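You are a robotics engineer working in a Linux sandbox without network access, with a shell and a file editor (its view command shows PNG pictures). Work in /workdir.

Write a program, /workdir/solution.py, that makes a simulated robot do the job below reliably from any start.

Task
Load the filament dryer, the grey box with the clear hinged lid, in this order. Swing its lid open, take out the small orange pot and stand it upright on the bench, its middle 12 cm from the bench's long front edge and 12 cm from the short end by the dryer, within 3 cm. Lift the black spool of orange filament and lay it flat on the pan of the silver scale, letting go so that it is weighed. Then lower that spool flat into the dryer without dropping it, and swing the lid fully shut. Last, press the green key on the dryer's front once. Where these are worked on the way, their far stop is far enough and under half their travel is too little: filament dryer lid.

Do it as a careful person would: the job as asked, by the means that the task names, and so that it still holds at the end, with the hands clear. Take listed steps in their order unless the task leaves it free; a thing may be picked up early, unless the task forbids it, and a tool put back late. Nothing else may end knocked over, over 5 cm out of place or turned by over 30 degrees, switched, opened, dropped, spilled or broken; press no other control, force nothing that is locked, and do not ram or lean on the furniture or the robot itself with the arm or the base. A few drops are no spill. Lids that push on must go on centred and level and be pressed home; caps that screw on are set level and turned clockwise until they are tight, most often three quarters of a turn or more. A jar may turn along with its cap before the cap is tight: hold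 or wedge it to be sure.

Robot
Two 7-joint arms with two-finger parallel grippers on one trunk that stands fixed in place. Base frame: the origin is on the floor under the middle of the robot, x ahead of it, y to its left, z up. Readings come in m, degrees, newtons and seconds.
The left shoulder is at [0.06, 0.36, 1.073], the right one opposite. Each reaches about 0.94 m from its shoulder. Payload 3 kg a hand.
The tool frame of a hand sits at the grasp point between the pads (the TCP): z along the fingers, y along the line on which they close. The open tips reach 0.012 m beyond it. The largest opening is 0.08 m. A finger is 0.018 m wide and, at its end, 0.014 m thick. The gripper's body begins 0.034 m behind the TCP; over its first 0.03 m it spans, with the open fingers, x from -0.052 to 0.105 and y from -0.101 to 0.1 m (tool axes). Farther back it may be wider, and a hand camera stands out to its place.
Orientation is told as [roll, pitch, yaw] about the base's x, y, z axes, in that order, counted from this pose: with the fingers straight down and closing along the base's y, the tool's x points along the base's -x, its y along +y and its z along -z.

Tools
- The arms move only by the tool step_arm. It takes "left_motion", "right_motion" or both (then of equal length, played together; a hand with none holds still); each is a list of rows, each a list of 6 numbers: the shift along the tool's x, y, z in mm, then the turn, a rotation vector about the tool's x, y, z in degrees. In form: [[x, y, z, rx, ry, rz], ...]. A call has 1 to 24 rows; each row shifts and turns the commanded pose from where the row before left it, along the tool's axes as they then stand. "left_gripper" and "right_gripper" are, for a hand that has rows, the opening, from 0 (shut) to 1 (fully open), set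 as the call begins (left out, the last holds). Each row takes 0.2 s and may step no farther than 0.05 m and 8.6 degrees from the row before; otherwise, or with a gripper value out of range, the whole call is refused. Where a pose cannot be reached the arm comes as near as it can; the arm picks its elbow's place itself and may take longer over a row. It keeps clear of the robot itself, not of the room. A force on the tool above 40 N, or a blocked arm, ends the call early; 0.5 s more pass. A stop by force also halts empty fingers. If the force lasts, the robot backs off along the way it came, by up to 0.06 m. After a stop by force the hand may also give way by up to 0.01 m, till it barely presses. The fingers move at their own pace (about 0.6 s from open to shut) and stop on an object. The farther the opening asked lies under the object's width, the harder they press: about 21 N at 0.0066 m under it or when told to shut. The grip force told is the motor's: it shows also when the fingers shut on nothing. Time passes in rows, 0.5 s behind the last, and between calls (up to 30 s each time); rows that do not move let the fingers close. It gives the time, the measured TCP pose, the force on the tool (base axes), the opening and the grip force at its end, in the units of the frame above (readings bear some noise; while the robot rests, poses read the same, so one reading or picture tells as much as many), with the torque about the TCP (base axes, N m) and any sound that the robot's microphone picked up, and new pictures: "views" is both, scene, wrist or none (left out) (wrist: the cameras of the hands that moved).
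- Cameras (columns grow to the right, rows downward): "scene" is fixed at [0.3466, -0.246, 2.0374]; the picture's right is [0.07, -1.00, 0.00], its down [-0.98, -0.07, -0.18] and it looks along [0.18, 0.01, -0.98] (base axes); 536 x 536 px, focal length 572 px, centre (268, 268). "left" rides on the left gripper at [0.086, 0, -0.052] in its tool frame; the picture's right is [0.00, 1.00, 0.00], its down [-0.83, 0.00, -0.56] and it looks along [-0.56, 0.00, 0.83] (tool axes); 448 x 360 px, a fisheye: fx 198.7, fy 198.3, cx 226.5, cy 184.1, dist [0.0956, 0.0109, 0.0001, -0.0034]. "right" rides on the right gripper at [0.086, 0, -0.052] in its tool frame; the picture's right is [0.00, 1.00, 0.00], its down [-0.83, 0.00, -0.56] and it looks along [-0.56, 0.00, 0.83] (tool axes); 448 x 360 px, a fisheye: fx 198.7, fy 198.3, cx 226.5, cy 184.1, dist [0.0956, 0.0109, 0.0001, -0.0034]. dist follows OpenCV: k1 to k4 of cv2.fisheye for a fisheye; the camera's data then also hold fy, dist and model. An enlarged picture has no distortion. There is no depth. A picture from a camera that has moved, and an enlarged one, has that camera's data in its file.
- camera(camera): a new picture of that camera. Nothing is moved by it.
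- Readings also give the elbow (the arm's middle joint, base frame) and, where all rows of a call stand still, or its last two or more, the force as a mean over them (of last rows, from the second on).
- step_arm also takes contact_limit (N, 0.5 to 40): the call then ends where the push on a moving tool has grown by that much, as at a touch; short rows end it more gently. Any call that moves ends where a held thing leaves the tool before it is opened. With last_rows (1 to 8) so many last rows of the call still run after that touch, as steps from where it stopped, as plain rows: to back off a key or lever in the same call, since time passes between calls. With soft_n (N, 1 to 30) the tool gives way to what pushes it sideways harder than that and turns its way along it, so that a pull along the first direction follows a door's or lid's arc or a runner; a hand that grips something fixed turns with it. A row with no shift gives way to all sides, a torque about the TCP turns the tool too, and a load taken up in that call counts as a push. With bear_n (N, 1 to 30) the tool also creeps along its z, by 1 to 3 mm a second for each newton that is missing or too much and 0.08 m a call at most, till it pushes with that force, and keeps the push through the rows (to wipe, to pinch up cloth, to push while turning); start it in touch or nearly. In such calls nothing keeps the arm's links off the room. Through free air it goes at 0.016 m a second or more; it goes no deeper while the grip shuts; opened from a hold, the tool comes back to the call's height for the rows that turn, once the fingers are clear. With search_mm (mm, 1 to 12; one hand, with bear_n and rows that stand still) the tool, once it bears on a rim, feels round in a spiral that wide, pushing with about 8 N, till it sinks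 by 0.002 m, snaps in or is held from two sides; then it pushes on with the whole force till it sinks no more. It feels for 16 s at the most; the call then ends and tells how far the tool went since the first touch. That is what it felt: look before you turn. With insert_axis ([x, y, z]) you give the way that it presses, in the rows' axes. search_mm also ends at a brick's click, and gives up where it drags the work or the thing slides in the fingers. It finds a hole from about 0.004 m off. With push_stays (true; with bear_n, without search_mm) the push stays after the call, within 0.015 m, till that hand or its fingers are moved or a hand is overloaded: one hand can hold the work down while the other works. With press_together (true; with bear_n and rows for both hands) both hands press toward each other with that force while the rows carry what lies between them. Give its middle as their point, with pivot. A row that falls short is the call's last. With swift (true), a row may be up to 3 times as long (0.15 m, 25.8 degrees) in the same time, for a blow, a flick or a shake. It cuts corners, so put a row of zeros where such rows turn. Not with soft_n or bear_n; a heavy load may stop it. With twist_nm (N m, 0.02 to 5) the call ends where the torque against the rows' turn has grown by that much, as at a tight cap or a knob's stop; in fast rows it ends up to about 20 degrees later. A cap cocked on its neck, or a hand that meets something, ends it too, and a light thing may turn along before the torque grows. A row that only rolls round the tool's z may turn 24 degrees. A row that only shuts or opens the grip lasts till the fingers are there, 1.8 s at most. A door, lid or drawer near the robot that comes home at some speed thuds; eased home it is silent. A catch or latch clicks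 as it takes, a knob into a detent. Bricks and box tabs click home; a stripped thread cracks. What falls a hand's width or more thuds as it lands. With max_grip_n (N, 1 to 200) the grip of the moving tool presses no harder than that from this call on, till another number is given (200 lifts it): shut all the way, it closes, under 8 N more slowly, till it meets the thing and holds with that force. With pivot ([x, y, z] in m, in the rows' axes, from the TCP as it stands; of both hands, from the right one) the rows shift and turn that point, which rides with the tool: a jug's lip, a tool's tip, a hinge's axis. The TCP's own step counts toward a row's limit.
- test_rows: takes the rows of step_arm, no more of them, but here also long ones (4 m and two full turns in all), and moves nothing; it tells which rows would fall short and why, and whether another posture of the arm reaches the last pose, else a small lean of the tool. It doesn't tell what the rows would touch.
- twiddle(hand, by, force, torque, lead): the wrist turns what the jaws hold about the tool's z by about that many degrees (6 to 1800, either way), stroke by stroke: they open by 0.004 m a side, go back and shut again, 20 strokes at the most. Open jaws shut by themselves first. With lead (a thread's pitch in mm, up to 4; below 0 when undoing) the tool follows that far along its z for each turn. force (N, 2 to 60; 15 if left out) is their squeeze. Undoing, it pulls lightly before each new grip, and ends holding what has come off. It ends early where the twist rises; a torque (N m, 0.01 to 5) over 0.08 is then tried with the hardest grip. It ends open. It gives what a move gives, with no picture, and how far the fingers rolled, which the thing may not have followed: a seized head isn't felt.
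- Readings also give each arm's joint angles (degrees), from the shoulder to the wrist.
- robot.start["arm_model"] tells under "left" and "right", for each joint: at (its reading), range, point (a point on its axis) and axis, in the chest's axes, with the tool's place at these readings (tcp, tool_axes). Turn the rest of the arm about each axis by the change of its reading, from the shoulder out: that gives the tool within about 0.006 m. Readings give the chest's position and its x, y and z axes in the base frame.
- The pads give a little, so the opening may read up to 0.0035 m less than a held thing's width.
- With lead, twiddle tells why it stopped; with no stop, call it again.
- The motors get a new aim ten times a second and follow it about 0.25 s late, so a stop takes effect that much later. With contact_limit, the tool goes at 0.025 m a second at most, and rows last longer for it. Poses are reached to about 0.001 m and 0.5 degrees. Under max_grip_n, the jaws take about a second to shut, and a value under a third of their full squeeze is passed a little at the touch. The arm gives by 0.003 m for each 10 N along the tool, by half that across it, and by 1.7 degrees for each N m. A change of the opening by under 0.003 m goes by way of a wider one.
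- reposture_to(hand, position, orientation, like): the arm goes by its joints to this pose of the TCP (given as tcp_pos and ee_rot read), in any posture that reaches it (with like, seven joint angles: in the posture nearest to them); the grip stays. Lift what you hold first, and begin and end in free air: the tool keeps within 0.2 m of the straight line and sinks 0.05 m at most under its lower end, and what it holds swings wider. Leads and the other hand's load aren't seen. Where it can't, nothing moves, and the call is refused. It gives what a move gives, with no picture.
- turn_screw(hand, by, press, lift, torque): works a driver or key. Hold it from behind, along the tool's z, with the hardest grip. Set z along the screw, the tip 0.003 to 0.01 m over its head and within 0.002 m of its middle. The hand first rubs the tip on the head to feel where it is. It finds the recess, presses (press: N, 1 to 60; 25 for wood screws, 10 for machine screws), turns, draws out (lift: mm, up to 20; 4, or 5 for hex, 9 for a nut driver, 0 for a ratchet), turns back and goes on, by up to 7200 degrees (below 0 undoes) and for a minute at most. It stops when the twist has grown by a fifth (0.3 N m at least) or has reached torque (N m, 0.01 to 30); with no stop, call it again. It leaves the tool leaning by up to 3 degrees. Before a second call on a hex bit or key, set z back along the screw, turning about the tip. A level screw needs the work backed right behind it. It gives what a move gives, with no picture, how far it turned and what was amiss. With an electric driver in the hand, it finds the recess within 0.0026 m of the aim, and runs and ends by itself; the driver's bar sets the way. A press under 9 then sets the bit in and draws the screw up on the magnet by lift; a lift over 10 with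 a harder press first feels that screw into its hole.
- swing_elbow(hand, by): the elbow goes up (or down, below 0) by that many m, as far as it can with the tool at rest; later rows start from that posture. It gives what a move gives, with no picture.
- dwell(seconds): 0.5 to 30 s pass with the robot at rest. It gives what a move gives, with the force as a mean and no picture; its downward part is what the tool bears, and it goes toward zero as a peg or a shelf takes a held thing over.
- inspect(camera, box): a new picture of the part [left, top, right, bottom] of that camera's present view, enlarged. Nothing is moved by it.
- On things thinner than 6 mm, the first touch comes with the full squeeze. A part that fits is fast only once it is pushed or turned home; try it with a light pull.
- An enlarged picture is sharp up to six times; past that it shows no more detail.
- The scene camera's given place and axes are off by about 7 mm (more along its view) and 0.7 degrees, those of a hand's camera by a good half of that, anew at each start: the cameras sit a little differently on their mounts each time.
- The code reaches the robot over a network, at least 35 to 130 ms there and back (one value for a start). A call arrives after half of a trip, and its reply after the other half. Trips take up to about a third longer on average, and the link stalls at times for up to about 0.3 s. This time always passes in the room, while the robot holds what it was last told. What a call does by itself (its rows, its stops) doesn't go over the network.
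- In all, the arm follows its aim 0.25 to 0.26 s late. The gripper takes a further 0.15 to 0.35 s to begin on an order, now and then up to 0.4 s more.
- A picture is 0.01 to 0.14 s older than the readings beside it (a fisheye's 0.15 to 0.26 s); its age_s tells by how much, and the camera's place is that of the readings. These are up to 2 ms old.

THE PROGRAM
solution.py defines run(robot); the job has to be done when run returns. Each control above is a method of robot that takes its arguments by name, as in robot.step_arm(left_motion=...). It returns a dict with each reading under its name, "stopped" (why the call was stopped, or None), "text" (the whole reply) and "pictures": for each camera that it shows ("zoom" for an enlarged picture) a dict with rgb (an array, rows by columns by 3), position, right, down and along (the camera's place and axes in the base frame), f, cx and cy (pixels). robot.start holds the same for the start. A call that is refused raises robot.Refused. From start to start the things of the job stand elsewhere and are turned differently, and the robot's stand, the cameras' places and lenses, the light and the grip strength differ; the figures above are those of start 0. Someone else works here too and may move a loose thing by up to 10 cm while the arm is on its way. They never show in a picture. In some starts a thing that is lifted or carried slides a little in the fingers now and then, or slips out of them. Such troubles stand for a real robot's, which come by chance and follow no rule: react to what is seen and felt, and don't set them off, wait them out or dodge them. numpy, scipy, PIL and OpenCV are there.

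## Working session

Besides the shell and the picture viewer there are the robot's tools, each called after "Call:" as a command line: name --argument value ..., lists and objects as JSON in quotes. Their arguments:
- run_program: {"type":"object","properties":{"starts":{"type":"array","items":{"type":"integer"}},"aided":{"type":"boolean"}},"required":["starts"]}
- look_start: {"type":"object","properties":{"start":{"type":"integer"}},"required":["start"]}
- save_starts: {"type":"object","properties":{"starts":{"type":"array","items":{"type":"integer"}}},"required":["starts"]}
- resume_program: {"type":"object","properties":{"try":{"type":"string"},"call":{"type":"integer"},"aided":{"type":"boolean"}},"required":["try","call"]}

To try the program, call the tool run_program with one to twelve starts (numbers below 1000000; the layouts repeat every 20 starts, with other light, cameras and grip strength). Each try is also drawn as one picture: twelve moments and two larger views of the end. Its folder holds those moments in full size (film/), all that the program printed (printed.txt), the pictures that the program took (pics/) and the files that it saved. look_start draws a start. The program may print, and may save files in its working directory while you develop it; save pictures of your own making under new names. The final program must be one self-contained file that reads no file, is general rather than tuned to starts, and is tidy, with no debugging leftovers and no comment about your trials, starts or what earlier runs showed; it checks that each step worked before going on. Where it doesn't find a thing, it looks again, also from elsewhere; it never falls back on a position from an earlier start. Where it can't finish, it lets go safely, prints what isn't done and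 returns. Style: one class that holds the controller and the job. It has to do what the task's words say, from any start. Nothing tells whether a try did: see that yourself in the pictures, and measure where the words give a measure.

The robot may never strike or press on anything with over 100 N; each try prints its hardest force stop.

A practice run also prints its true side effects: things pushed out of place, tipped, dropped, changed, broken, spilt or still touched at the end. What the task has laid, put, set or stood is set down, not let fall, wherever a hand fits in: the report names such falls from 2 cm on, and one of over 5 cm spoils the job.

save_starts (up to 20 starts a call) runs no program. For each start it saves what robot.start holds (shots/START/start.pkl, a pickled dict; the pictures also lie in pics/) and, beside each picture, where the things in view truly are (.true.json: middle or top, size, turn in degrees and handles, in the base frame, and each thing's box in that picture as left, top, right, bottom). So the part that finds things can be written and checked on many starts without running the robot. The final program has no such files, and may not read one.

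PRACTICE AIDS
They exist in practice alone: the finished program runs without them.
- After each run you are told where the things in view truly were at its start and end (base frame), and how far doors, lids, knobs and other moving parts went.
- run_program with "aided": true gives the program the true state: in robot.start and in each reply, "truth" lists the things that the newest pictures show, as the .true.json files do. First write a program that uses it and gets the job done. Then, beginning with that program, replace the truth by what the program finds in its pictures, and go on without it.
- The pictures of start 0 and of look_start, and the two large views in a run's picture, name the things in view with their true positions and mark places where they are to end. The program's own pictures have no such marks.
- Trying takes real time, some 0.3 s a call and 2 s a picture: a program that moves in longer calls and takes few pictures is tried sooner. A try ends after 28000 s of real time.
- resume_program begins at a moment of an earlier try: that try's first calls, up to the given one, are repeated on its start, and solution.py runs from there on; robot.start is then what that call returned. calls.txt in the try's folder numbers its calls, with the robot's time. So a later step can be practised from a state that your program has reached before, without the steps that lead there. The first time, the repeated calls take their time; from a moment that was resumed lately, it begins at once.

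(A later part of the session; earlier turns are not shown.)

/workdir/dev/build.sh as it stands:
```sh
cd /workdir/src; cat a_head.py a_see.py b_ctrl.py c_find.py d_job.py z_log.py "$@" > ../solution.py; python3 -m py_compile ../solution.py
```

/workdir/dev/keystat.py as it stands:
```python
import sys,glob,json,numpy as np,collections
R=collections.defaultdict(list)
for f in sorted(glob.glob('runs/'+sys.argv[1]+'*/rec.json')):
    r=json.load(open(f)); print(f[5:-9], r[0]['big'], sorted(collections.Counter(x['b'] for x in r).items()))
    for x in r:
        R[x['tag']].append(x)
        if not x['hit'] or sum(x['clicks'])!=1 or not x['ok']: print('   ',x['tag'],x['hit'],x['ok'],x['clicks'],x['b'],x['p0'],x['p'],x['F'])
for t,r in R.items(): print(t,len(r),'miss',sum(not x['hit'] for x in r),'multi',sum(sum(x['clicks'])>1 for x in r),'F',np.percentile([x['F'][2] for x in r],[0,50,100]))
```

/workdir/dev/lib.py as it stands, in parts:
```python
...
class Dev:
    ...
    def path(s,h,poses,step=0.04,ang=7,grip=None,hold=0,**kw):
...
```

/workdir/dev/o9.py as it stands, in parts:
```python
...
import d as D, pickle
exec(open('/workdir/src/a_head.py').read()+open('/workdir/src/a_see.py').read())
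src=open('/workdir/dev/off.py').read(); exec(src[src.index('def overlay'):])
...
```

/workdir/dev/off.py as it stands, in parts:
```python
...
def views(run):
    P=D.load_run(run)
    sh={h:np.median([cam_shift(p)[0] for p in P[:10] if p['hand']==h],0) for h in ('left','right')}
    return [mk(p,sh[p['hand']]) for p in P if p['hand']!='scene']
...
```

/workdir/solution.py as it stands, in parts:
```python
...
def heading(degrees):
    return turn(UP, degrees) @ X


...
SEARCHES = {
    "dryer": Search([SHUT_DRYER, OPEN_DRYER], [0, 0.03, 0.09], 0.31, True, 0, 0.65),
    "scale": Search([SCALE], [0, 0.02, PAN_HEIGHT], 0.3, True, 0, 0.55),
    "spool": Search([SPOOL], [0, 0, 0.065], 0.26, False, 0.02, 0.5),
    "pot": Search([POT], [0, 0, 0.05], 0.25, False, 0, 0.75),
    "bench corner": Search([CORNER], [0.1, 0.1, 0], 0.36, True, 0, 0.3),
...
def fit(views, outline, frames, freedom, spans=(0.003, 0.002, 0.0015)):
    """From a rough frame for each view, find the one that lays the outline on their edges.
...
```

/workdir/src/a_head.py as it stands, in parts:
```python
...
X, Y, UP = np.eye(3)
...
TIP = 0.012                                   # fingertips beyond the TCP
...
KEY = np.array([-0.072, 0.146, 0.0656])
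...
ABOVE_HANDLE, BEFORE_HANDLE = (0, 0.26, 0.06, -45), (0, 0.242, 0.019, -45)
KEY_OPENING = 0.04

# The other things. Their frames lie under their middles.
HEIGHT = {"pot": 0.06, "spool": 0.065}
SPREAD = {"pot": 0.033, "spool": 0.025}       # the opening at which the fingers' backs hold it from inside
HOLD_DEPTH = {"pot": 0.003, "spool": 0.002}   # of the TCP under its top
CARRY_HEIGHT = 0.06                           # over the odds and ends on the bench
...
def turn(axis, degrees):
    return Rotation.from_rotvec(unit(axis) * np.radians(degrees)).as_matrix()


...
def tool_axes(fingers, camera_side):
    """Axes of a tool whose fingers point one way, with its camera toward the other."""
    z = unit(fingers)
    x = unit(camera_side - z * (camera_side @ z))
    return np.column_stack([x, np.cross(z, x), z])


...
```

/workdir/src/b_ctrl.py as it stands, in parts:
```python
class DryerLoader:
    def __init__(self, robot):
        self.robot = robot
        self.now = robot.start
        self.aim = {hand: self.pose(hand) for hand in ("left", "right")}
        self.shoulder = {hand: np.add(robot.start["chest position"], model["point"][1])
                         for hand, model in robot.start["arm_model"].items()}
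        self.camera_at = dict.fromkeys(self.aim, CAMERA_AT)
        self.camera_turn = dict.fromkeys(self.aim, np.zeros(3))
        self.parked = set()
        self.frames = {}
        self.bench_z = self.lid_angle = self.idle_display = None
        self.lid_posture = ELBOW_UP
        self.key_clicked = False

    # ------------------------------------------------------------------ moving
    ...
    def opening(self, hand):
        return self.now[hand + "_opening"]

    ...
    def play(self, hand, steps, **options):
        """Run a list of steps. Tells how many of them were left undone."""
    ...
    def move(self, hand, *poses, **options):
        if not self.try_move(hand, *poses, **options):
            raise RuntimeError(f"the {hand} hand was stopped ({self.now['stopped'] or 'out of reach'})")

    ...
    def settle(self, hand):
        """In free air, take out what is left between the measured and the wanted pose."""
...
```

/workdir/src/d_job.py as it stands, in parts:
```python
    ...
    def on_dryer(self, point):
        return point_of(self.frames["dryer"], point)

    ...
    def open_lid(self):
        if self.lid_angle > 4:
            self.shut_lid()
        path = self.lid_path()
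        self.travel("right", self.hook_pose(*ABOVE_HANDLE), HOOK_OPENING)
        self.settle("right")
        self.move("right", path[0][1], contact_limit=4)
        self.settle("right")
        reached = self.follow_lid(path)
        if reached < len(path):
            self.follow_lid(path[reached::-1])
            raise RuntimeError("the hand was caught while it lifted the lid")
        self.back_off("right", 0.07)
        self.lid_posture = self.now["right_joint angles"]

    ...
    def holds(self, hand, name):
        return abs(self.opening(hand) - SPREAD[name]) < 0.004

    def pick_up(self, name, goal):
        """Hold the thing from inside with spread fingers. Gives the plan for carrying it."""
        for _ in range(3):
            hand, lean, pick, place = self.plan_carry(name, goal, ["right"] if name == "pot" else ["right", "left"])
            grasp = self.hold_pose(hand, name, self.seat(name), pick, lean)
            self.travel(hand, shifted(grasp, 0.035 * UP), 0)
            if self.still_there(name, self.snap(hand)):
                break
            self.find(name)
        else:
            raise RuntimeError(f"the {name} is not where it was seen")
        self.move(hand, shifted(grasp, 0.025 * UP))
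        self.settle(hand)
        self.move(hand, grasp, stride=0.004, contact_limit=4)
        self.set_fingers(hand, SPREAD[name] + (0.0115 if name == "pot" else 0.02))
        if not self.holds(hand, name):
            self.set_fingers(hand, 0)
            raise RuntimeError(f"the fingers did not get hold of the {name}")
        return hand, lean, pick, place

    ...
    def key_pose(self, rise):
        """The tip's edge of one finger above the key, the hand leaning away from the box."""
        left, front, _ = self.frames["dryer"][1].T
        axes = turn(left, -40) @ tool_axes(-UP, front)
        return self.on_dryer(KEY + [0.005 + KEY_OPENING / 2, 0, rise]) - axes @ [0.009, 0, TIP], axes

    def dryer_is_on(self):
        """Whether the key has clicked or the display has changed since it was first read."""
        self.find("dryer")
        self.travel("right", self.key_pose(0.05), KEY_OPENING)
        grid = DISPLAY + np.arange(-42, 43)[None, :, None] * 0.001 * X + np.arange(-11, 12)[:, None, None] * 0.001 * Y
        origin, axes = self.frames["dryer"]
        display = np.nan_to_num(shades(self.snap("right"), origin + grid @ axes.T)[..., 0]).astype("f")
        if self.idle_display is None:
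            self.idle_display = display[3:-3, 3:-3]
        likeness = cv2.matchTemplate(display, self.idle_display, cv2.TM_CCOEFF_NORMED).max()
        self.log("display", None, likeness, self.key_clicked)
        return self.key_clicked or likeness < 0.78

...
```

Call:
run_program --starts '[0,1,2,4,5,6,7,9,10,11]' --aided true

```text
start 0: the program ran to its end; ended at 294 s after 249 calls; force stops 0; side effects: none; picture: runs/046_start0/film.png
truly, at the start (base frame, m): filament dryer lid middle [0.866, -0.47, 0.879], turned to -0.0 degrees (shut 0.0, open 100.0); printed desiccant pot middle [0.842, -0.445, 0.824], turned -135.0 degrees; bench front strip top [0.969, 0.516, 0.76], turned -135.0 degrees; part-used orange filament spool middle [0.543, 0.109, 0.792], turned 171.0 degrees; kitchen scale pan top [0.783, -0.076, 0.778], turned -135.0 degrees; filament dryer well top [0.87, -0.474, 0.794], turned -135.0 degrees; filament dryer key middle [0.716, -0.422, 0.823], slid to -0.0 (shut 0.0, open 0.003)
truly, at the end (base frame, m): filament dryer lid middle [0.866, -0.47, 0.879], turned to -0.0 degrees (shut 0.0, open 100.0); printed desiccant pot middle [0.842, -0.445, 0.824], turned -135.0 degrees; bench front strip top [0.969, 0.516, 0.76], turned -135.0 degrees; part-used orange filament spool middle [0.543, 0.109, 0.792], turned 171.0 degrees; kitchen scale pan top [0.783, -0.076, 0.778], turned -135.0 degrees; filament dryer well top [0.87, -0.474, 0.794], turned -135.0 degrees; filament dryer key middle [0.716, -0.422, 0.823], slid to -0.0 (shut 0.0, open 0.003); marker pen cap middle [0.667, -0.365, 0.769], turned 51.0 degrees; marker pen middle [0.702, -0.322, 0.769], turned 51.0 degrees; filament dryer middle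 [0.856, -0.459, 0.812], turned -135.0 degrees; printed bracket middle [0.81, -0.258, 0.78], turned -84.0 degrees; cleaning cloth middle [0.552, -0.247, 0.763], its own corners [[0.545, -0.14, 0.761], [0.54, -0.144, 0.763], [0.543, -0.146, 0.764], [0.548, -0.147, 0.766]], 27% lying open; printed bracket middle [0.873, -0.208, 0.78], turned -101.0 degrees; printed gear middle [0.926, -0.148, 0.768], turned -118.0 degrees; filament dryer cord middle [1.042, -0.515, 0.791]; printed knob middle [0.622, -0.099, 0.772], turned -33.0 degrees
truly, parts that move: filament dryer lid turns from 0 (shut) to 100 (open) degrees: -0 at the start, -0 to -0 on the way, -0 at the end; filament dryer key slides from 0 (shut) to 3 (open) mm: -0 at the start, -0 to 3 on the way, -0 at the end

start 1: the program ran to its end; ended at 294 s after 246 calls; force stops 0; side effects: none; picture: runs/046_start1/film.png
truly, at the start (base frame, m): filament dryer lid middle [0.901, -0.434, 0.879], turned to -0.0 degrees (shut 0.0, open 100.0); printed desiccant pot middle [0.877, -0.41, 0.824], turned -135.0 degrees; bench front strip top [1.004, 0.552, 0.76], turned -135.0 degrees; part-used orange filament spool middle [0.62, 0.18, 0.792], turned -155.0 degrees; kitchen scale pan top [0.819, -0.041, 0.778], turned -135.0 degrees; filament dryer well top [0.905, -0.438, 0.794], turned -135.0 degrees; filament dryer key middle [0.752, -0.387, 0.823], slid to -0.0 (shut 0.0, open 0.003)
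truly, at the end (base frame, m): filament dryer lid middle [0.901, -0.434, 0.879], turned to -0.0 degrees (shut 0.0, open 100.0); printed desiccant pot middle [0.877, -0.41, 0.824], turned -135.0 degrees; bench front strip top [1.004, 0.552, 0.76], turned -135.0 degrees; part-used orange filament spool middle [0.62, 0.18, 0.792], turned -155.0 degrees; kitchen scale pan top [0.819, -0.041, 0.778], turned -135.0 degrees; filament dryer well top [0.905, -0.438, 0.794], turned -135.0 degrees; filament dryer key middle [0.752, -0.387, 0.823], slid to -0.0 (shut 0.0, open 0.003); marker pen cap middle [0.703, -0.33, 0.769], turned 51.0 degrees; marker pen middle [0.737, -0.287, 0.769], turned 51.0 degrees; filament dryer middle [0.891, -0.424, 0.812], turned -135.0 degrees; printed bracket middle [0.845, -0.223, 0.78], turned -84.0 degrees; cleaning cloth middle [0.587, -0.212, 0.763], its own corners [[0.58, -0.104, 0.761], [0.575, -0.109, 0.763], [0.579, -0.111, 0.764], [0.583, -0.111, 0.766]], 27% lying open; printed bracket middle [0.909, -0.173, 0.78], turned -101.0 degrees; printed gear middle [0.962, -0.113, 0.768], turned -118.0 degrees; printed knob middle [0.658, -0.064, 0.772], turned -33.0 degrees; kitchen scale middle [0.806, -0.028, 0.769], turned -135.0 degrees
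truly, parts that move: filament dryer lid turns from 0 (shut) to 100 (open) degrees: -0 at the start, -0 to -0 on the way, -0 at the end; filament dryer key slides from 0 (shut) to 3 (open) mm: -0 at the start, -0 to 3 on the way, -0 at the end

start 2: the program ran to its end; ended at 293 s after 247 calls; force stops 0; side effects: none; picture: runs/046_start2/film.png
truly, at the start (base frame, m): filament dryer lid middle [0.901, -0.434, 0.879], turned to -0.0 degrees (shut 0.0, open 100.0); printed desiccant pot middle [0.877, -0.41, 0.824], turned -135.0 degrees; bench front strip top [1.004, 0.552, 0.76], turned -135.0 degrees; part-used orange filament spool middle [0.633, 0.22, 0.792], turned 21.0 degrees; kitchen scale pan top [0.819, -0.041, 0.778], turned -135.0 degrees; filament dryer well top [0.905, -0.438, 0.794], turned -135.0 degrees; filament dryer key middle [0.752, -0.387, 0.823], slid to -0.0 (shut 0.0, open 0.003)
truly, at the end (base frame, m): filament dryer lid middle [0.901, -0.434, 0.879], turned to -0.0 degrees (shut 0.0, open 100.0); printed desiccant pot middle [0.877, -0.41, 0.824], turned -135.0 degrees; bench front strip top [1.004, 0.552, 0.76], turned -135.0 degrees; part-used orange filament spool middle [0.633, 0.22, 0.792], turned 21.0 degrees; kitchen scale pan top [0.819, -0.041, 0.778], turned -135.0 degrees; filament dryer well top [0.905, -0.438, 0.794], turned -135.0 degrees; filament dryer key middle [0.752, -0.387, 0.823], slid to -0.0 (shut 0.0, open 0.003); marker pen cap middle [0.703, -0.329, 0.769], turned 51.0 degrees; marker pen middle [0.737, -0.287, 0.769], turned 51.0 degrees; filament dryer middle [0.891, -0.424, 0.812], turned -135.0 degrees; printed bracket middle [0.845, -0.223, 0.78], turned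 -84.0 degrees; cleaning cloth middle [0.587, -0.212, 0.763], its own corners [[0.58, -0.104, 0.761], [0.575, -0.109, 0.763], [0.579, -0.111, 0.764], [0.583, -0.111, 0.766]], 27% lying open; printed bracket middle [0.909, -0.173, 0.78], turned -101.0 degrees; printed gear middle [0.962, -0.113, 0.768], turned -118.0 degrees; filament dryer cord middle [1.077, -0.48, 0.791]; printed knob middle [0.658, -0.064, 0.772], turned -33.0 degrees
truly, parts that move: filament dryer lid turns from 0 (shut) to 100 (open) degrees: -0 at the start, -0 to -0 on the way, -0 at the end; filament dryer key slides from 0 (shut) to 3 (open) mm: -0 at the start, -0 to 3 on the way, -0 at the end

start 4: the program ran to its end; ended at 309 s after 248 calls; force stops 0; side effects: none; picture: runs/046_start4/film.png
truly, at the start (base frame, m): filament dryer lid middle [0.866, -0.47, 0.879], turned to -0.0 degrees (shut 0.0, open 100.0); printed desiccant pot middle [0.842, -0.445, 0.824], turned -135.0 degrees; bench front strip top [0.969, 0.516, 0.76], turned -135.0 degrees; part-used orange filament spool middle [0.601, 0.157, 0.792], turned 134.0 degrees; kitchen scale pan top [0.783, -0.076, 0.778], turned -135.0 degrees; filament dryer well top [0.87, -0.474, 0.794], turned -135.0 degrees; filament dryer key middle [0.716, -0.422, 0.823], slid to -0.0 (shut 0.0, open 0.003)
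truly, at the end (base frame, m): filament dryer lid middle [0.866, -0.47, 0.879], turned to -0.0 degrees (shut 0.0, open 100.0); printed desiccant pot middle [0.842, -0.445, 0.824], turned -135.0 degrees; bench front strip top [0.969, 0.516, 0.76], turned -135.0 degrees; part-used orange filament spool middle [0.601, 0.157, 0.792], turned 134.0 degrees; kitchen scale pan top [0.783, -0.076, 0.778], turned -135.0 degrees; filament dryer well top [0.87, -0.474, 0.794], turned -135.0 degrees; filament dryer key middle [0.716, -0.422, 0.823], slid to -0.0 (shut 0.0, open 0.003); marker pen cap middle [0.667, -0.365, 0.769], turned 51.0 degrees; marker pen middle [0.702, -0.322, 0.769], turned 51.0 degrees; filament dryer middle [0.856, -0.459, 0.812], turned -135.0 degrees; printed bracket middle [0.81, -0.258, 0.78], turned -84.0 degrees; cleaning cloth middle [0.552, -0.247, 0.763], its own corners [[0.545, -0.14, 0.761], [0.54, -0.144, 0.763], [0.543, -0.146, 0.764], [0.548, -0.147, 0.766]], 27% lying open; printed bracket middle [0.873, -0.208, 0.78], turned -101.0 degrees; printed gear middle [0.926, -0.148, 0.768], turned -118.0 degrees; filament dryer cord middle [1.042, -0.515, 0.791]; printed knob middle [0.622, -0.099, 0.772], turned -33.0 degrees
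truly, parts that move: filament dryer lid turns from 0 (shut) to 100 (open) degrees: -0 at the start, -0 to -0 on the way, -0 at the end; filament dryer key slides from 0 (shut) to 3 (open) mm: -0 at the start, -0 to 3 on the way, -0 at the end

start 5: the program ran to its end; ended at 299 s after 248 calls; force stops 0; side effects: none; picture: runs/046_start5/film.png
truly, at the start (base frame, m): filament dryer lid middle [0.901, -0.434, 0.879], turned to -0.0 degrees (shut 0.0, open 100.0); printed desiccant pot middle [0.877, -0.41, 0.824], turned -135.0 degrees; bench front strip top [1.004, 0.552, 0.76], turned -135.0 degrees; part-used orange filament spool middle [0.708, 0.274, 0.792], turned -173.0 degrees; kitchen scale pan top [0.819, -0.041, 0.778], turned -135.0 degrees; filament dryer well top [0.905, -0.438, 0.794], turned -135.0 degrees; filament dryer key middle [0.752, -0.387, 0.823], slid to -0.0 (shut 0.0, open 0.003)
truly, at the end (base frame, m): filament dryer lid middle [0.901, -0.434, 0.879], turned to -0.0 degrees (shut 0.0, open 100.0); printed desiccant pot middle [0.877, -0.41, 0.824], turned -135.0 degrees; bench front strip top [1.004, 0.552, 0.76], turned -135.0 degrees; part-used orange filament spool middle [0.708, 0.274, 0.792], turned -173.0 degrees; kitchen scale pan top [0.819, -0.041, 0.778], turned -135.0 degrees; filament dryer well top [0.905, -0.438, 0.794], turned -135.0 degrees; filament dryer key middle [0.752, -0.387, 0.823], slid to -0.0 (shut 0.0, open 0.003); marker pen cap middle [0.703, -0.329, 0.769], turned 51.0 degrees; marker pen middle [0.737, -0.287, 0.769], turned 51.0 degrees; filament dryer middle [0.891, -0.424, 0.812], turned -135.0 degrees; printed bracket middle [0.845, -0.223, 0.78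], turned -84.0 degrees; cleaning cloth middle [0.587, -0.212, 0.763], its own corners [[0.58, -0.104, 0.761], [0.575, -0.109, 0.763], [0.579, -0.111, 0.764], [0.583, -0.111, 0.766]], 27% lying open; printed bracket middle [0.909, -0.173, 0.78], turned -101.0 degrees; printed gear middle [0.962, -0.113, 0.768], turned -118.0 degrees; printed knob middle [0.658, -0.064, 0.772], turned -33.0 degrees; filament dryer cord middle [1.077, -0.48, 0.791]
truly, parts that move: filament dryer lid turns from 0 (shut) to 100 (open) degrees: -0 at the start, -0 to -0 on the way, -0 at the end; filament dryer key slides from 0 (shut) to 3 (open) mm: -0 at the start, -0 to 3 on the way, -0 at the end

start 6: the program ran to its end; ended at 294 s after 248 calls; force stops 0; side effects: none; picture: runs/046_start6/film.png
truly, at the start (base frame, m): filament dryer lid middle [0.901, -0.434, 0.879], turned to -0.0 degrees (shut 0.0, open 100.0); printed desiccant pot middle [0.877, -0.41, 0.824], turned -135.0 degrees; bench front strip top [1.004, 0.552, 0.76], turned -135.0 degrees; part-used orange filament spool middle [0.584, 0.157, 0.792], turned -141.0 degrees; kitchen scale pan top [0.819, -0.041, 0.778], turned -135.0 degrees; filament dryer key middle [0.752, -0.387, 0.823], slid to -0.0 (shut 0.0, open 0.003)
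truly, at the end (base frame, m): filament dryer lid middle [0.901, -0.434, 0.879], turned to -0.0 degrees (shut 0.0, open 100.0); printed desiccant pot middle [0.877, -0.41, 0.824], turned -135.0 degrees; bench front strip top [1.004, 0.552, 0.76], turned -135.0 degrees; part-used orange filament spool middle [0.584, 0.157, 0.792], turned -141.0 degrees; kitchen scale pan top [0.819, -0.041, 0.778], turned -135.0 degrees; filament dryer key middle [0.752, -0.387, 0.823], slid to -0.0 (shut 0.0, open 0.003); marker pen cap middle [0.703, -0.329, 0.769], turned 51.0 degrees; marker pen middle [0.737, -0.287, 0.769], turned 51.0 degrees; filament dryer middle [0.891, -0.424, 0.812], turned -135.0 degrees; printed bracket middle [0.845, -0.223, 0.78], turned -84.0 degrees; cleaning cloth middle [0.587, -0.212, 0.763], its own corners [[0.58, -0.104, 0.761], [0.575, -0.109, 0.763], [0.579, -0.111, 0.764], [0.583, -0.111, 0.766]], 27% lying open; printed bracket middle [0.909, -0.173, 0.78], turned -101.0 degrees; printed gear middle [0.962, -0.113, 0.768], turned -118.0 degrees; printed knob middle [0.658, -0.064, 0.772], turned -33.0 degrees; filament dryer cord middle [1.077, -0.48, 0.791]; kitchen scale middle [0.806, -0.028, 0.769], turned -135.0 degrees
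truly, parts that move: filament dryer lid turns from 0 (shut) to 100 (open) degrees: -0 at the start, -0 to -0 on the way, -0 at the end; filament dryer key slides from 0 (shut) to 3 (open) mm: -0 at the start, -0 to 3 on the way, -0 at the end

start 7: the program ran to its end; ended at 322 s after 247 calls; force stops 0; side effects: none; picture: runs/046_start7/film.png
truly, at the start (base frame, m): filament dryer lid middle [0.901, -0.434, 0.879], turned to -0.0 degrees (shut 0.0, open 100.0); printed desiccant pot middle [0.877, -0.41, 0.824], turned -135.0 degrees; bench front strip top [1.004, 0.552, 0.76], turned -135.0 degrees; part-used orange filament spool middle [0.529, 0.109, 0.792], turned -52.0 degrees; kitchen scale pan top [0.819, -0.041, 0.778], turned -135.0 degrees; filament dryer well top [0.905, -0.438, 0.794], turned -135.0 degrees; filament dryer key middle [0.752, -0.387, 0.823], slid to -0.0 (shut 0.0, open 0.003)
truly, at the end (base frame, m): filament dryer lid middle [0.901, -0.434, 0.879], turned to -0.0 degrees (shut 0.0, open 100.0); printed desiccant pot middle [0.877, -0.41, 0.824], turned -135.0 degrees; bench front strip top [1.004, 0.552, 0.76], turned -135.0 degrees; part-used orange filament spool middle [0.529, 0.109, 0.792], turned -52.0 degrees; kitchen scale pan top [0.819, -0.041, 0.778], turned -135.0 degrees; filament dryer well top [0.905, -0.438, 0.794], turned -135.0 degrees; filament dryer key middle [0.752, -0.387, 0.823], slid to -0.0 (shut 0.0, open 0.003); marker pen cap middle [0.703, -0.33, 0.769], turned 51.0 degrees; marker pen middle [0.737, -0.287, 0.769], turned 51.0 degrees; filament dryer middle [0.891, -0.424, 0.812], turned -135.0 degrees; printed bracket middle [0.845, -0.223, 0.78], turned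 -84.0 degrees; cleaning cloth middle [0.587, -0.212, 0.763], its own corners [[0.58, -0.104, 0.761], [0.575, -0.109, 0.763], [0.579, -0.111, 0.764], [0.583, -0.111, 0.766]], 27% lying open; printed bracket middle [0.909, -0.173, 0.78], turned -101.0 degrees; printed gear middle [0.962, -0.113, 0.768], turned -118.0 degrees; filament dryer cord middle [1.077, -0.48, 0.791]; printed knob middle [0.658, -0.064, 0.772], turned -33.0 degrees
truly, parts that move: filament dryer lid turns from 0 (shut) to 100 (open) degrees: -0 at the start, -0 to -0 on the way, -0 at the end; filament dryer key slides from 0 (shut) to 3 (open) mm: -0 at the start, -0 to 3 on the way, -0 at the end

start 9: the program ran to its end; ended at 314 s after 249 calls; force stops 0; side effects: none; picture: runs/046_start9/film.png
truly, at the start (base frame, m): filament dryer lid middle [0.901, -0.505, 0.879], turned to -0.0 degrees (shut 0.0, open 100.0); printed desiccant pot middle [0.877, -0.481, 0.824], turned -135.0 degrees; bench front strip top [1.004, 0.481, 0.76], turned -135.0 degrees; part-used orange filament spool middle [0.705, 0.214, 0.792], turned -162.0 degrees; kitchen scale pan top [0.819, -0.112, 0.778], turned -135.0 degrees; filament dryer well top [0.905, -0.509, 0.794], turned -135.0 degrees; filament dryer key middle [0.752, -0.457, 0.823], slid to -0.0 (shut 0.0, open 0.003)
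truly, at the end (base frame, m): filament dryer lid middle [0.901, -0.505, 0.879], turned to -0.0 degrees (shut 0.0, open 100.0); printed desiccant pot middle [0.877, -0.481, 0.824], turned -135.0 degrees; bench front strip top [1.004, 0.481, 0.76], turned -135.0 degrees; part-used orange filament spool middle [0.705, 0.214, 0.792], turned -162.0 degrees; kitchen scale pan top [0.819, -0.112, 0.778], turned -135.0 degrees; filament dryer well top [0.905, -0.509, 0.794], turned -135.0 degrees; filament dryer key middle [0.752, -0.457, 0.823], slid to -0.0 (shut 0.0, open 0.003); marker pen cap middle [0.703, -0.4, 0.769], turned 51.0 degrees; marker pen middle [0.737, -0.358, 0.769], turned 51.0 degrees; filament dryer middle [0.891, -0.495, 0.812], turned -135.0 degrees; printed bracket middle [0.845, -0.293, 0.78], turned -84.0 degrees; cleaning cloth middle [0.587, -0.283, 0.763], its own corners [[0.58, -0.175, 0.761], [0.575, -0.179, 0.763], [0.579, -0.181, 0.764], [0.583, -0.182, 0.766]], 27% lying open; printed bracket middle [0.909, -0.244, 0.78], turned -101.0 degrees; printed gear middle [0.962, -0.184, 0.768], turned -118.0 degrees; printed knob middle [0.658, -0.134, 0.772], turned -33.0 degrees; filament dryer cord middle [1.077, -0.551, 0.791]
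truly, parts that move: filament dryer lid turns from 0 (shut) to 100 (open) degrees: -0 at the start, -0 to -0 on the way, -0 at the end; filament dryer key slides from 0 (shut) to 3 (open) mm: -0 at the start, -0 to 3 on the way, -0 at the end

start 10: the program ran to its end; ended at 305 s after 249 calls; force stops 0; side effects: none; picture: runs/046_start10/film.png
truly, at the start (base frame, m): filament dryer lid middle [0.901, -0.434, 0.879], turned to -0.0 degrees (shut 0.0, open 100.0); printed desiccant pot middle [0.877, -0.41, 0.824], turned -135.0 degrees; bench front strip top [1.004, 0.552, 0.76], turned -135.0 degrees; part-used orange filament spool middle [0.682, 0.198, 0.792], turned 46.0 degrees; kitchen scale pan top [0.819, -0.041, 0.778], turned -135.0 degrees; filament dryer well top [0.905, -0.438, 0.794], turned -135.0 degrees; filament dryer key middle [0.752, -0.387, 0.823], slid to -0.0 (shut 0.0, open 0.003)
truly, at the end (base frame, m): filament dryer lid middle [0.901, -0.434, 0.879], turned to -0.0 degrees (shut 0.0, open 100.0); printed desiccant pot middle [0.877, -0.41, 0.824], turned -135.0 degrees; bench front strip top [1.004, 0.552, 0.76], turned -135.0 degrees; part-used orange filament spool middle [0.682, 0.198, 0.792], turned 46.0 degrees; kitchen scale pan top [0.819, -0.041, 0.778], turned -135.0 degrees; filament dryer well top [0.905, -0.438, 0.794], turned -135.0 degrees; filament dryer key middle [0.752, -0.387, 0.823], slid to -0.0 (shut 0.0, open 0.003); marker pen cap middle [0.703, -0.33, 0.769], turned 51.0 degrees; marker pen middle [0.737, -0.287, 0.769], turned 51.0 degrees; filament dryer middle [0.891, -0.424, 0.812], turned -135.0 degrees; printed bracket middle [0.845, -0.223, 0.78], turned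 -84.0 degrees; cleaning cloth middle [0.587, -0.212, 0.763], its own corners [[0.58, -0.104, 0.761], [0.575, -0.109, 0.763], [0.579, -0.111, 0.764], [0.583, -0.111, 0.766]], 27% lying open; printed bracket middle [0.909, -0.173, 0.78], turned -101.0 degrees; printed gear middle [0.962, -0.113, 0.768], turned -118.0 degrees; printed knob middle [0.658, -0.064, 0.772], turned -33.0 degrees; filament dryer cord middle [1.077, -0.48, 0.791]
truly, parts that move: filament dryer lid turns from 0 (shut) to 100 (open) degrees: -0 at the start, -0 to -0 on the way, -0 at the end; filament dryer key slides from 0 (shut) to 3 (open) mm: -0 at the start, -0 to 3 on the way, -0 at the end

start 11: the program ran to its end; ended at 299 s after 247 calls; force stops 0; side effects: none; picture: runs/046_start11/film.png
truly, at the start (base frame, m): filament dryer lid middle [0.866, -0.47, 0.879], turned to -0.0 degrees (shut 0.0, open 100.0); printed desiccant pot middle [0.841, -0.445, 0.824], turned -135.0 degrees; bench front strip top [0.969, 0.516, 0.76], turned -135.0 degrees; part-used orange filament spool middle [0.565, 0.172, 0.792], turned 122.0 degrees; kitchen scale pan top [0.783, -0.076, 0.778], turned -135.0 degrees; filament dryer well top [0.87, -0.474, 0.794], turned -135.0 degrees; filament dryer key middle [0.716, -0.422, 0.823], slid to -0.0 (shut 0.0, open 0.003)
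truly, at the end (base frame, m): filament dryer lid middle [0.866, -0.47, 0.879], turned to -0.0 degrees (shut 0.0, open 100.0); printed desiccant pot middle [0.841, -0.445, 0.824], turned -135.0 degrees; bench front strip top [0.969, 0.516, 0.76], turned -135.0 degrees; part-used orange filament spool middle [0.565, 0.172, 0.792], turned 122.0 degrees; kitchen scale pan top [0.783, -0.076, 0.778], turned -135.0 degrees; filament dryer well top [0.87, -0.474, 0.794], turned -135.0 degrees; filament dryer key middle [0.716, -0.422, 0.823], slid to -0.0 (shut 0.0, open 0.003); marker pen cap middle [0.667, -0.365, 0.769], turned 51.0 degrees; marker pen middle [0.702, -0.323, 0.769], turned 51.0 degrees; filament dryer middle [0.856, -0.46, 0.812], turned -135.0 degrees; printed bracket middle [0.81, -0.258, 0.78], turned -84.0 degrees; cleaning cloth middle [0.552, -0.247, 0.763], its own corners [[0.545, -0.14, 0.761], [0.54, -0.144, 0.763], [0.543, -0.146, 0.764], [0.548, -0.147, 0.766]], 27% lying open; printed bracket middle [0.873, -0.209, 0.78], turned -101.0 degrees; filament dryer cord middle [1.041, -0.515, 0.791]; printed gear middle [0.926, -0.148, 0.768], turned -118.0 degrees; printed knob middle [0.622, -0.099, 0.772], turned -33.0 degrees
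truly, parts that move: filament dryer lid turns from 0 (shut) to 100 (open) degrees: -0 at the start, -0 to -0 on the way, -0 at the end; filament dryer key slides from 0 (shut) to 3 (open) mm: -0 at the start, -0 to 3 on the way, -0 at the end
```

```bash
cd /workdir; python3 dev/keystat.py 046 | cut -c1-170
```

```text
046_start0 14 [(5, 3), (6, 8), (7, 6), (8, 5), (9, 2), (11, 1), (12, 4), (13, 8), (14, 5), (15, 4), (16, 1), (18, 1)]
046_start1 15 [(7, 7), (8, 13), (9, 3), (10, 1), (11, 1), (12, 1), (13, 4), (14, 8), (15, 8), (16, 2)]
    edge10 False True [0, 2, 0] 12 [0.7669, -0.3688, 0.8397] [0.7666, -0.3681, 0.8374] [-1.2, -1.6, 10.2]
046_start10 14 [(6, 1), (7, 5), (8, 10), (9, 8), (10, 1), (13, 7), (14, 12), (15, 3), (16, 1)]
    out4 False True [0, 1, 0] 8 [0.7688, -0.3689, 0.8474] [0.7686, -0.3685, 0.8446] [-0.3, -0.2, 4.9]
046_start11 16 [(9, 10), (10, 14), (15, 6), (16, 6), (17, 9), (18, 2), (19, 1)]
046_start2 14 [(4, 1), (5, 3), (6, 4), (7, 7), (8, 5), (9, 4), (11, 2), (12, 3), (13, 9), (14, 4), (15, 6)]
    out6 False True [0, 1, 0] 15 [0.7654, -0.3691, 0.8506] [0.7659, -0.3692, 0.8443] [-1.0, -0.3, 5.1]
    edge10 False True [0, 1, 0] 7 [0.7678, -0.3683, 0.8407] [0.768, -0.3683, 0.8376] [-1.6, -1.3, 10.6]
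046_start4 14 [(6, 2), (7, 5), (8, 14), (9, 2), (10, 1), (13, 8), (14, 8), (15, 6), (16, 2)]
    out6 False True [0, 1, 0] 15 [0.7316, -0.4041, 0.8514] [0.7319, -0.4037, 0.8442] [-1.2, -0.3, 5.2]
046_start5 14 [(5, 1), (6, 4), (7, 3), (8, 10), (9, 5), (10, 1), (12, 2), (13, 3), (14, 6), (15, 8), (16, 3), (17, 1), (18, 1)]
046_start6 14 [(6, 6), (7, 7), (8, 2), (9, 8), (10, 1), (11, 1), (12, 2), (13, 5), (14, 8), (15, 4), (16, 3), (17, 1)]
046_start7 14 [(6, 3), (7, 13), (8, 7), (9, 1), (11, 1), (12, 1), (13, 6), (14, 12), (15, 3), (16, 1)]
    edge10 False True [0, 1, 0] 14 [0.769, -0.3671, 0.8401] [0.769, -0.3672, 0.8373] [-1.0, 0.0, 9.5]
046_start9 14 [(5, 3), (6, 6), (7, 8), (8, 7), (9, 1), (11, 1), (12, 10), (13, 9), (14, 3)]
    out4 False True [0, 1, 0] 8 [0.7658, -0.4391, 0.8476] [0.7657, -0.4388, 0.8446] [0.1, 0.1, 4.2]
out6 120 miss 2 multi 0 F [4.3 5.5 7.1]
out10 120 miss 0 multi 0 F [ 7.4  9.2 10.7]
edge10 120 miss 3 multi 1 F [ 8.1  9.9 12.2]
out4 120 miss 2 multi 0 F [2.9 4.4 5.8]
```

```bash
cd /workdir; python3 - <<'EOF'
import re
p='src/d_job.py'; s=open(p).read()
s=s.replace('''        return abs(self.opening(hand) - SPREAD[name]) < 0.004
''','''        """Whether the thing keeps the fingers from opening as far as they were told."""
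        return SPREAD[name] - 0.005 < self.opening(hand) < SPREAD[name] + STRAIN[name] - 0.004
''')
s=s.replace('''SPREAD[name] + (0.0115 if name == "pot" else 0.02))''','''SPREAD[name] + STRAIN[name])''')
s=s.replace('''        """The tip's edge of one finger above the key, the hand leaning away from the box."""
        left, front, _ = self.frames["dryer"][1].T
        axes = turn(left, -40) @ tool_axes(-UP, front)
        return self.on_dryer(KEY + [0.005 + KEY_OPENING / 2, 0, rise]) - axes @ [0.009, 0, TIP], axes
''','''        """The outer corner of one fingertip above the key, the hand leaning away from the box."""
        left, front, _ = self.frames["dryer"][1].T
        axes = turn(front, -15) @ turn(left, -40) @ tool_axes(-UP, front)
        return self.on_dryer(KEY + rise * UP) - axes @ KEY_FINGER, axes
''')
s=s.replace('''"""Whether the key has clicked or the display has changed since it was first read."""''','''"""Whether the display has changed since it was first read."""''')
s=s.replace('''likeness, self.key_clicked)
        return self.key_clicked or likeness < 0.78''','''likeness, 0)
        return likeness < 0.7''')
s=s.replace('''        self.settle("right")
        self.move("right", self.key_pose(0.005), contact_limit=4)
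        down = self.aim["right"][1].T @ -UP
        self.play("right", [self.aim["right"]] * 7, bear_n=6, insert_axis=down.tolist())
        self.key_clicked = "click" in self.now["text"]
''','''        self.move("right", self.key_pose(0.02), stride=0.015, rest=1)
        self.settle("right")
        self.move("right", self.key_pose(0.005), contact_limit=4)
        down = self.aim["right"][1].T @ -UP
        self.play("right", [self.aim["right"]] * 5, bear_n=10, insert_axis=down.tolist())
''')
open(p,'w').write(s)
p='src/b_ctrl.py'; s=open(p).read()
s=s.replace("        self.key_clicked = False\n","")
open(p,'w').write(s)
p='src/a_head.py'; s=open(p).read()
s=s.replace("KEY_OPENING = 0.04\n","KEY_OPENING = 0.04\nKEY_FINGER = np.array([0.009, -0.0287, TIP])  # the corner of a fingertip at that opening\n")
s=s.replace('''HOLD_DEPTH =''','''STRAIN = {"pot": 0.0115, "spool": 0.02}       # how much wider they are told to open
HOLD_DEPTH =''')
open(p,'w').write(s)
EOF
bash dev/build.sh; cat dev/sum.py; cat dev/lg.sh; ls runs | grep -E '^03[3-6]'; ls runs/036_start14
```

```text
import sys, re, json, glob, numpy as np
for d in sorted(sum((glob.glob('runs/'+a) for a in sys.argv[1:]), [])):
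    L = open(d+'/log.txt').read().split('\n')
    out = [d[5:]]
    sh = {}
    prev = None
    for l in L:
        m = re.match(r'\s+# (pot\?|spool\?|pot|spool|scale|bench corner|dryer\*|lid|display|plan|turn) (.*) share (\S+)', l)
        if m:
            k = m[1]
            if k == 'plan': sh.setdefault(k, []).append(re.sub(r"[' ]|trueNone", '', m[2]).replace('true','').replace('None','')); continue
            if k == 'turn': continue
            if k == 'display': sh.setdefault(k, []).append(m[2][:4]); continue
            e = re.search(r'err \[(.*?)\]', m[2])
            err = f"/{np.linalg.norm(eval(e[1])):.0f}" if e else ''
            sh.setdefault(k, []).append(m[3][1:] + err if m[3][0]=='0' else '1.0'+err)
    print(out[0], ' | '.join(f"{k} {' '.join(v)}" for k, v in sh.items()))
    for l in L:
        if re.search(r"\[['\"]", l) and not re.search(r'let_go|press_key', l): 
            t = l[l.index(' q=['):]; t = t[t.index(']')+1:]
            if re.search('stop|heard|left the|reach|short', t): print('     ', l.split(' ')[0], l.split(' ')[1][-40:], t[:200])
    # touch heights
    print('      touch', [(re.search(r'p=\[.*?, .*?, (.*?)\]', l)[1], re.search(r'w=(\S+)', l)[1]) for l in L if 'carry>let_go step_arm' in l and 'row' in l])
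    try:
        T = json.load(open(d+'/truth.json')); last = {}
        for n, st, tr in T:
            for t in tr:
                if 'pot' in t['name'] or 'spool' in t['name'] or 'pan' in t['name'] or 'well' in t['name']:
                    c = np.array(t.get('centre', t.get('top')))
                    if t['name'] in last and np.linalg.norm(c-last[t['name']]) > 0.004: print('      moved', n, '>'.join(st), t['name'][-8:], last[t['name']], c, t.get('tilt'))
                    last[t['name']] = c
    except FileNotFoundError: pass
#!/bin/bash
sed 's/ T=\[[^]]*\]//; s/ step_arm / /; s/>travel>/>/; s/stands_at>//' /workdir/runs/$1/log.txt | cut -c1-${2:-230}
033_start0
034_start0
035_start13
035_start14
035_start19
035_start3
035_start5
035_start9
036_start14
036_start21
036_start22
036_start24
036_start26
036_start27
036_start28
036_start30
036_start31
036_start32
calls.txt
film
film.png
log.txt
pics
printed.txt
solution.py
truth.json
views.pkl
```

```bash
cd /workdir; cat > dev/o10.py <<'EOF'
import sys,glob,pickle,numpy as np,cv2
sys.path.insert(0,'/workdir')
import solution as S
def load(d):
    out=[]
    with open(d+'/views.pkl','rb') as f:
        while True:
            try: r=pickle.load(f)
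            except EOFError: break
            r[2]['rgb']=cv2.imdecode(r[2]['rgb'],1); out.append(r)
    return out
if __name__=='__main__':
  rng=np.random.default_rng(0)
  res={}
  for d in sorted(glob.glob('runs/036*')):
    for n,name,view,frame,share,frames,t in load(d):
        if not name.endswith('?'): continue
        nm=name[:-1]; O=S.SEARCHES[nm].outlines[0]; fr=frames[nm]
        key=nm+('_pan' if nm=='spool' and fr[0][2]>0.77 else '')
        fs=[]
        for k in range(30):
            dist=rng.uniform(0.008,0.03) if k<15 else rng.uniform(0.03,0.1)
            f2=(fr[0]+dist*S.heading(rng.uniform(0,360)),fr[1])
            seen=S.fit([view],O,[f2],[0.01,0.01])
            moved=np.linalg.norm(seen.frame[0]-f2[0])
            fs.append(seen.share*(moved<0.006))
        print(d[5:],key,'true %.2f'%share,'shift %.1f'%(1000*np.linalg.norm(frame[0]-fr[0])),'false near %.2f far %.2f'%(max(fs[:15]),max(fs[15:])))
EOF
python3 dev/o10.py | sort -k2,2 -s
```

```text
036_start14 pot true 0.81 shift 0.7 false near 0.46 far 0.48
036_start21 pot true 0.81 shift 0.6 false near 0.57 far 0.49
036_start22 pot true 0.66 shift 1.2 false near 0.48 far 0.48
036_start24 pot true 0.76 shift 0.8 false near 0.60 far 0.46
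036_start26 pot true 0.68 shift 1.0 false near 0.45 far 0.46
036_start27 pot true 0.82 shift 0.8 false near 0.58 far 0.49
036_start28 pot true 0.70 shift 0.5 false near 0.46 far 0.46
036_start30 pot true 0.81 shift 0.4 false near 0.49 far 0.49
036_start31 pot true 0.77 shift 1.4 false near 0.45 far 0.46
036_start32 pot true 0.64 shift 0.7 false near 0.46 far 0.43
036_start14 spool true 0.68 shift 2.5 false near 0.27 far 0.23
036_start21 spool true 0.79 shift 2.2 false near 0.22 far 0.22
036_start22 spool true 0.63 shift 0.6 false near 0.22 far 0.20
036_start24 spool true 0.73 shift 1.4 false near 0.23 far 0.21
036_start26 spool true 0.76 shift 0.9 false near 0.22 far 0.20
036_start27 spool true 0.74 shift 2.0 false near 0.26 far 0.25
036_start28 spool true 0.64 shift 2.4 false near 0.35 far 0.20
036_start30 spool true 0.78 shift 0.9 false near 0.30 far 0.21
036_start31 spool true 0.72 shift 0.4 false near 0.27 far 0.22
036_start32 spool true 0.70 shift 0.7 false near 0.23 far 0.22
036_start14 spool_pan true 0.37 shift 0.9 false near 0.26 far 0.25
036_start21 spool_pan true 0.44 shift 0.6 false near 0.26 far 0.28
036_start22 spool_pan true 0.42 shift 1.0 false near 0.31 far 0.24
036_start24 spool_pan true 0.41 shift 0.6 false near 0.30 far 0.23
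036_start26 spool_pan true 0.40 shift 1.1 false near 0.32 far 0.24
036_start27 spool_pan true 0.54 shift 1.4 false near 0.27 far 0.27
036_start28 spool_pan true 0.43 shift 0.9 false near 0.25 far 0.23
036_start30 spool_pan true 0.51 shift 1.5 false near 0.27 far 0.25
036_start31 spool_pan true 0.41 shift 0.4 false near 0.26 far 0.26
036_start32 spool_pan true 0.44 shift 0.8 false near 0.26 far 0.24
```

```bash
cd /workdir; cat > dev/o11.py <<'EOF'
import sys; sys.path.insert(0,'dev')
from o10 import *
ims=[]
for d in ['runs/036_start14','runs/036_start32','runs/036_start22']:
    row=[]
    for n,name,view,frame,share,frames,t in load(d):
        if name.endswith('?'): row.append(view['rgb'][...,::-1])
    ims.append(np.hstack(row[:3]))
cv2.imwrite('dev/o.png',np.vstack(ims))
EOF
python3 dev/o11.py
```

```text
(no output)
```

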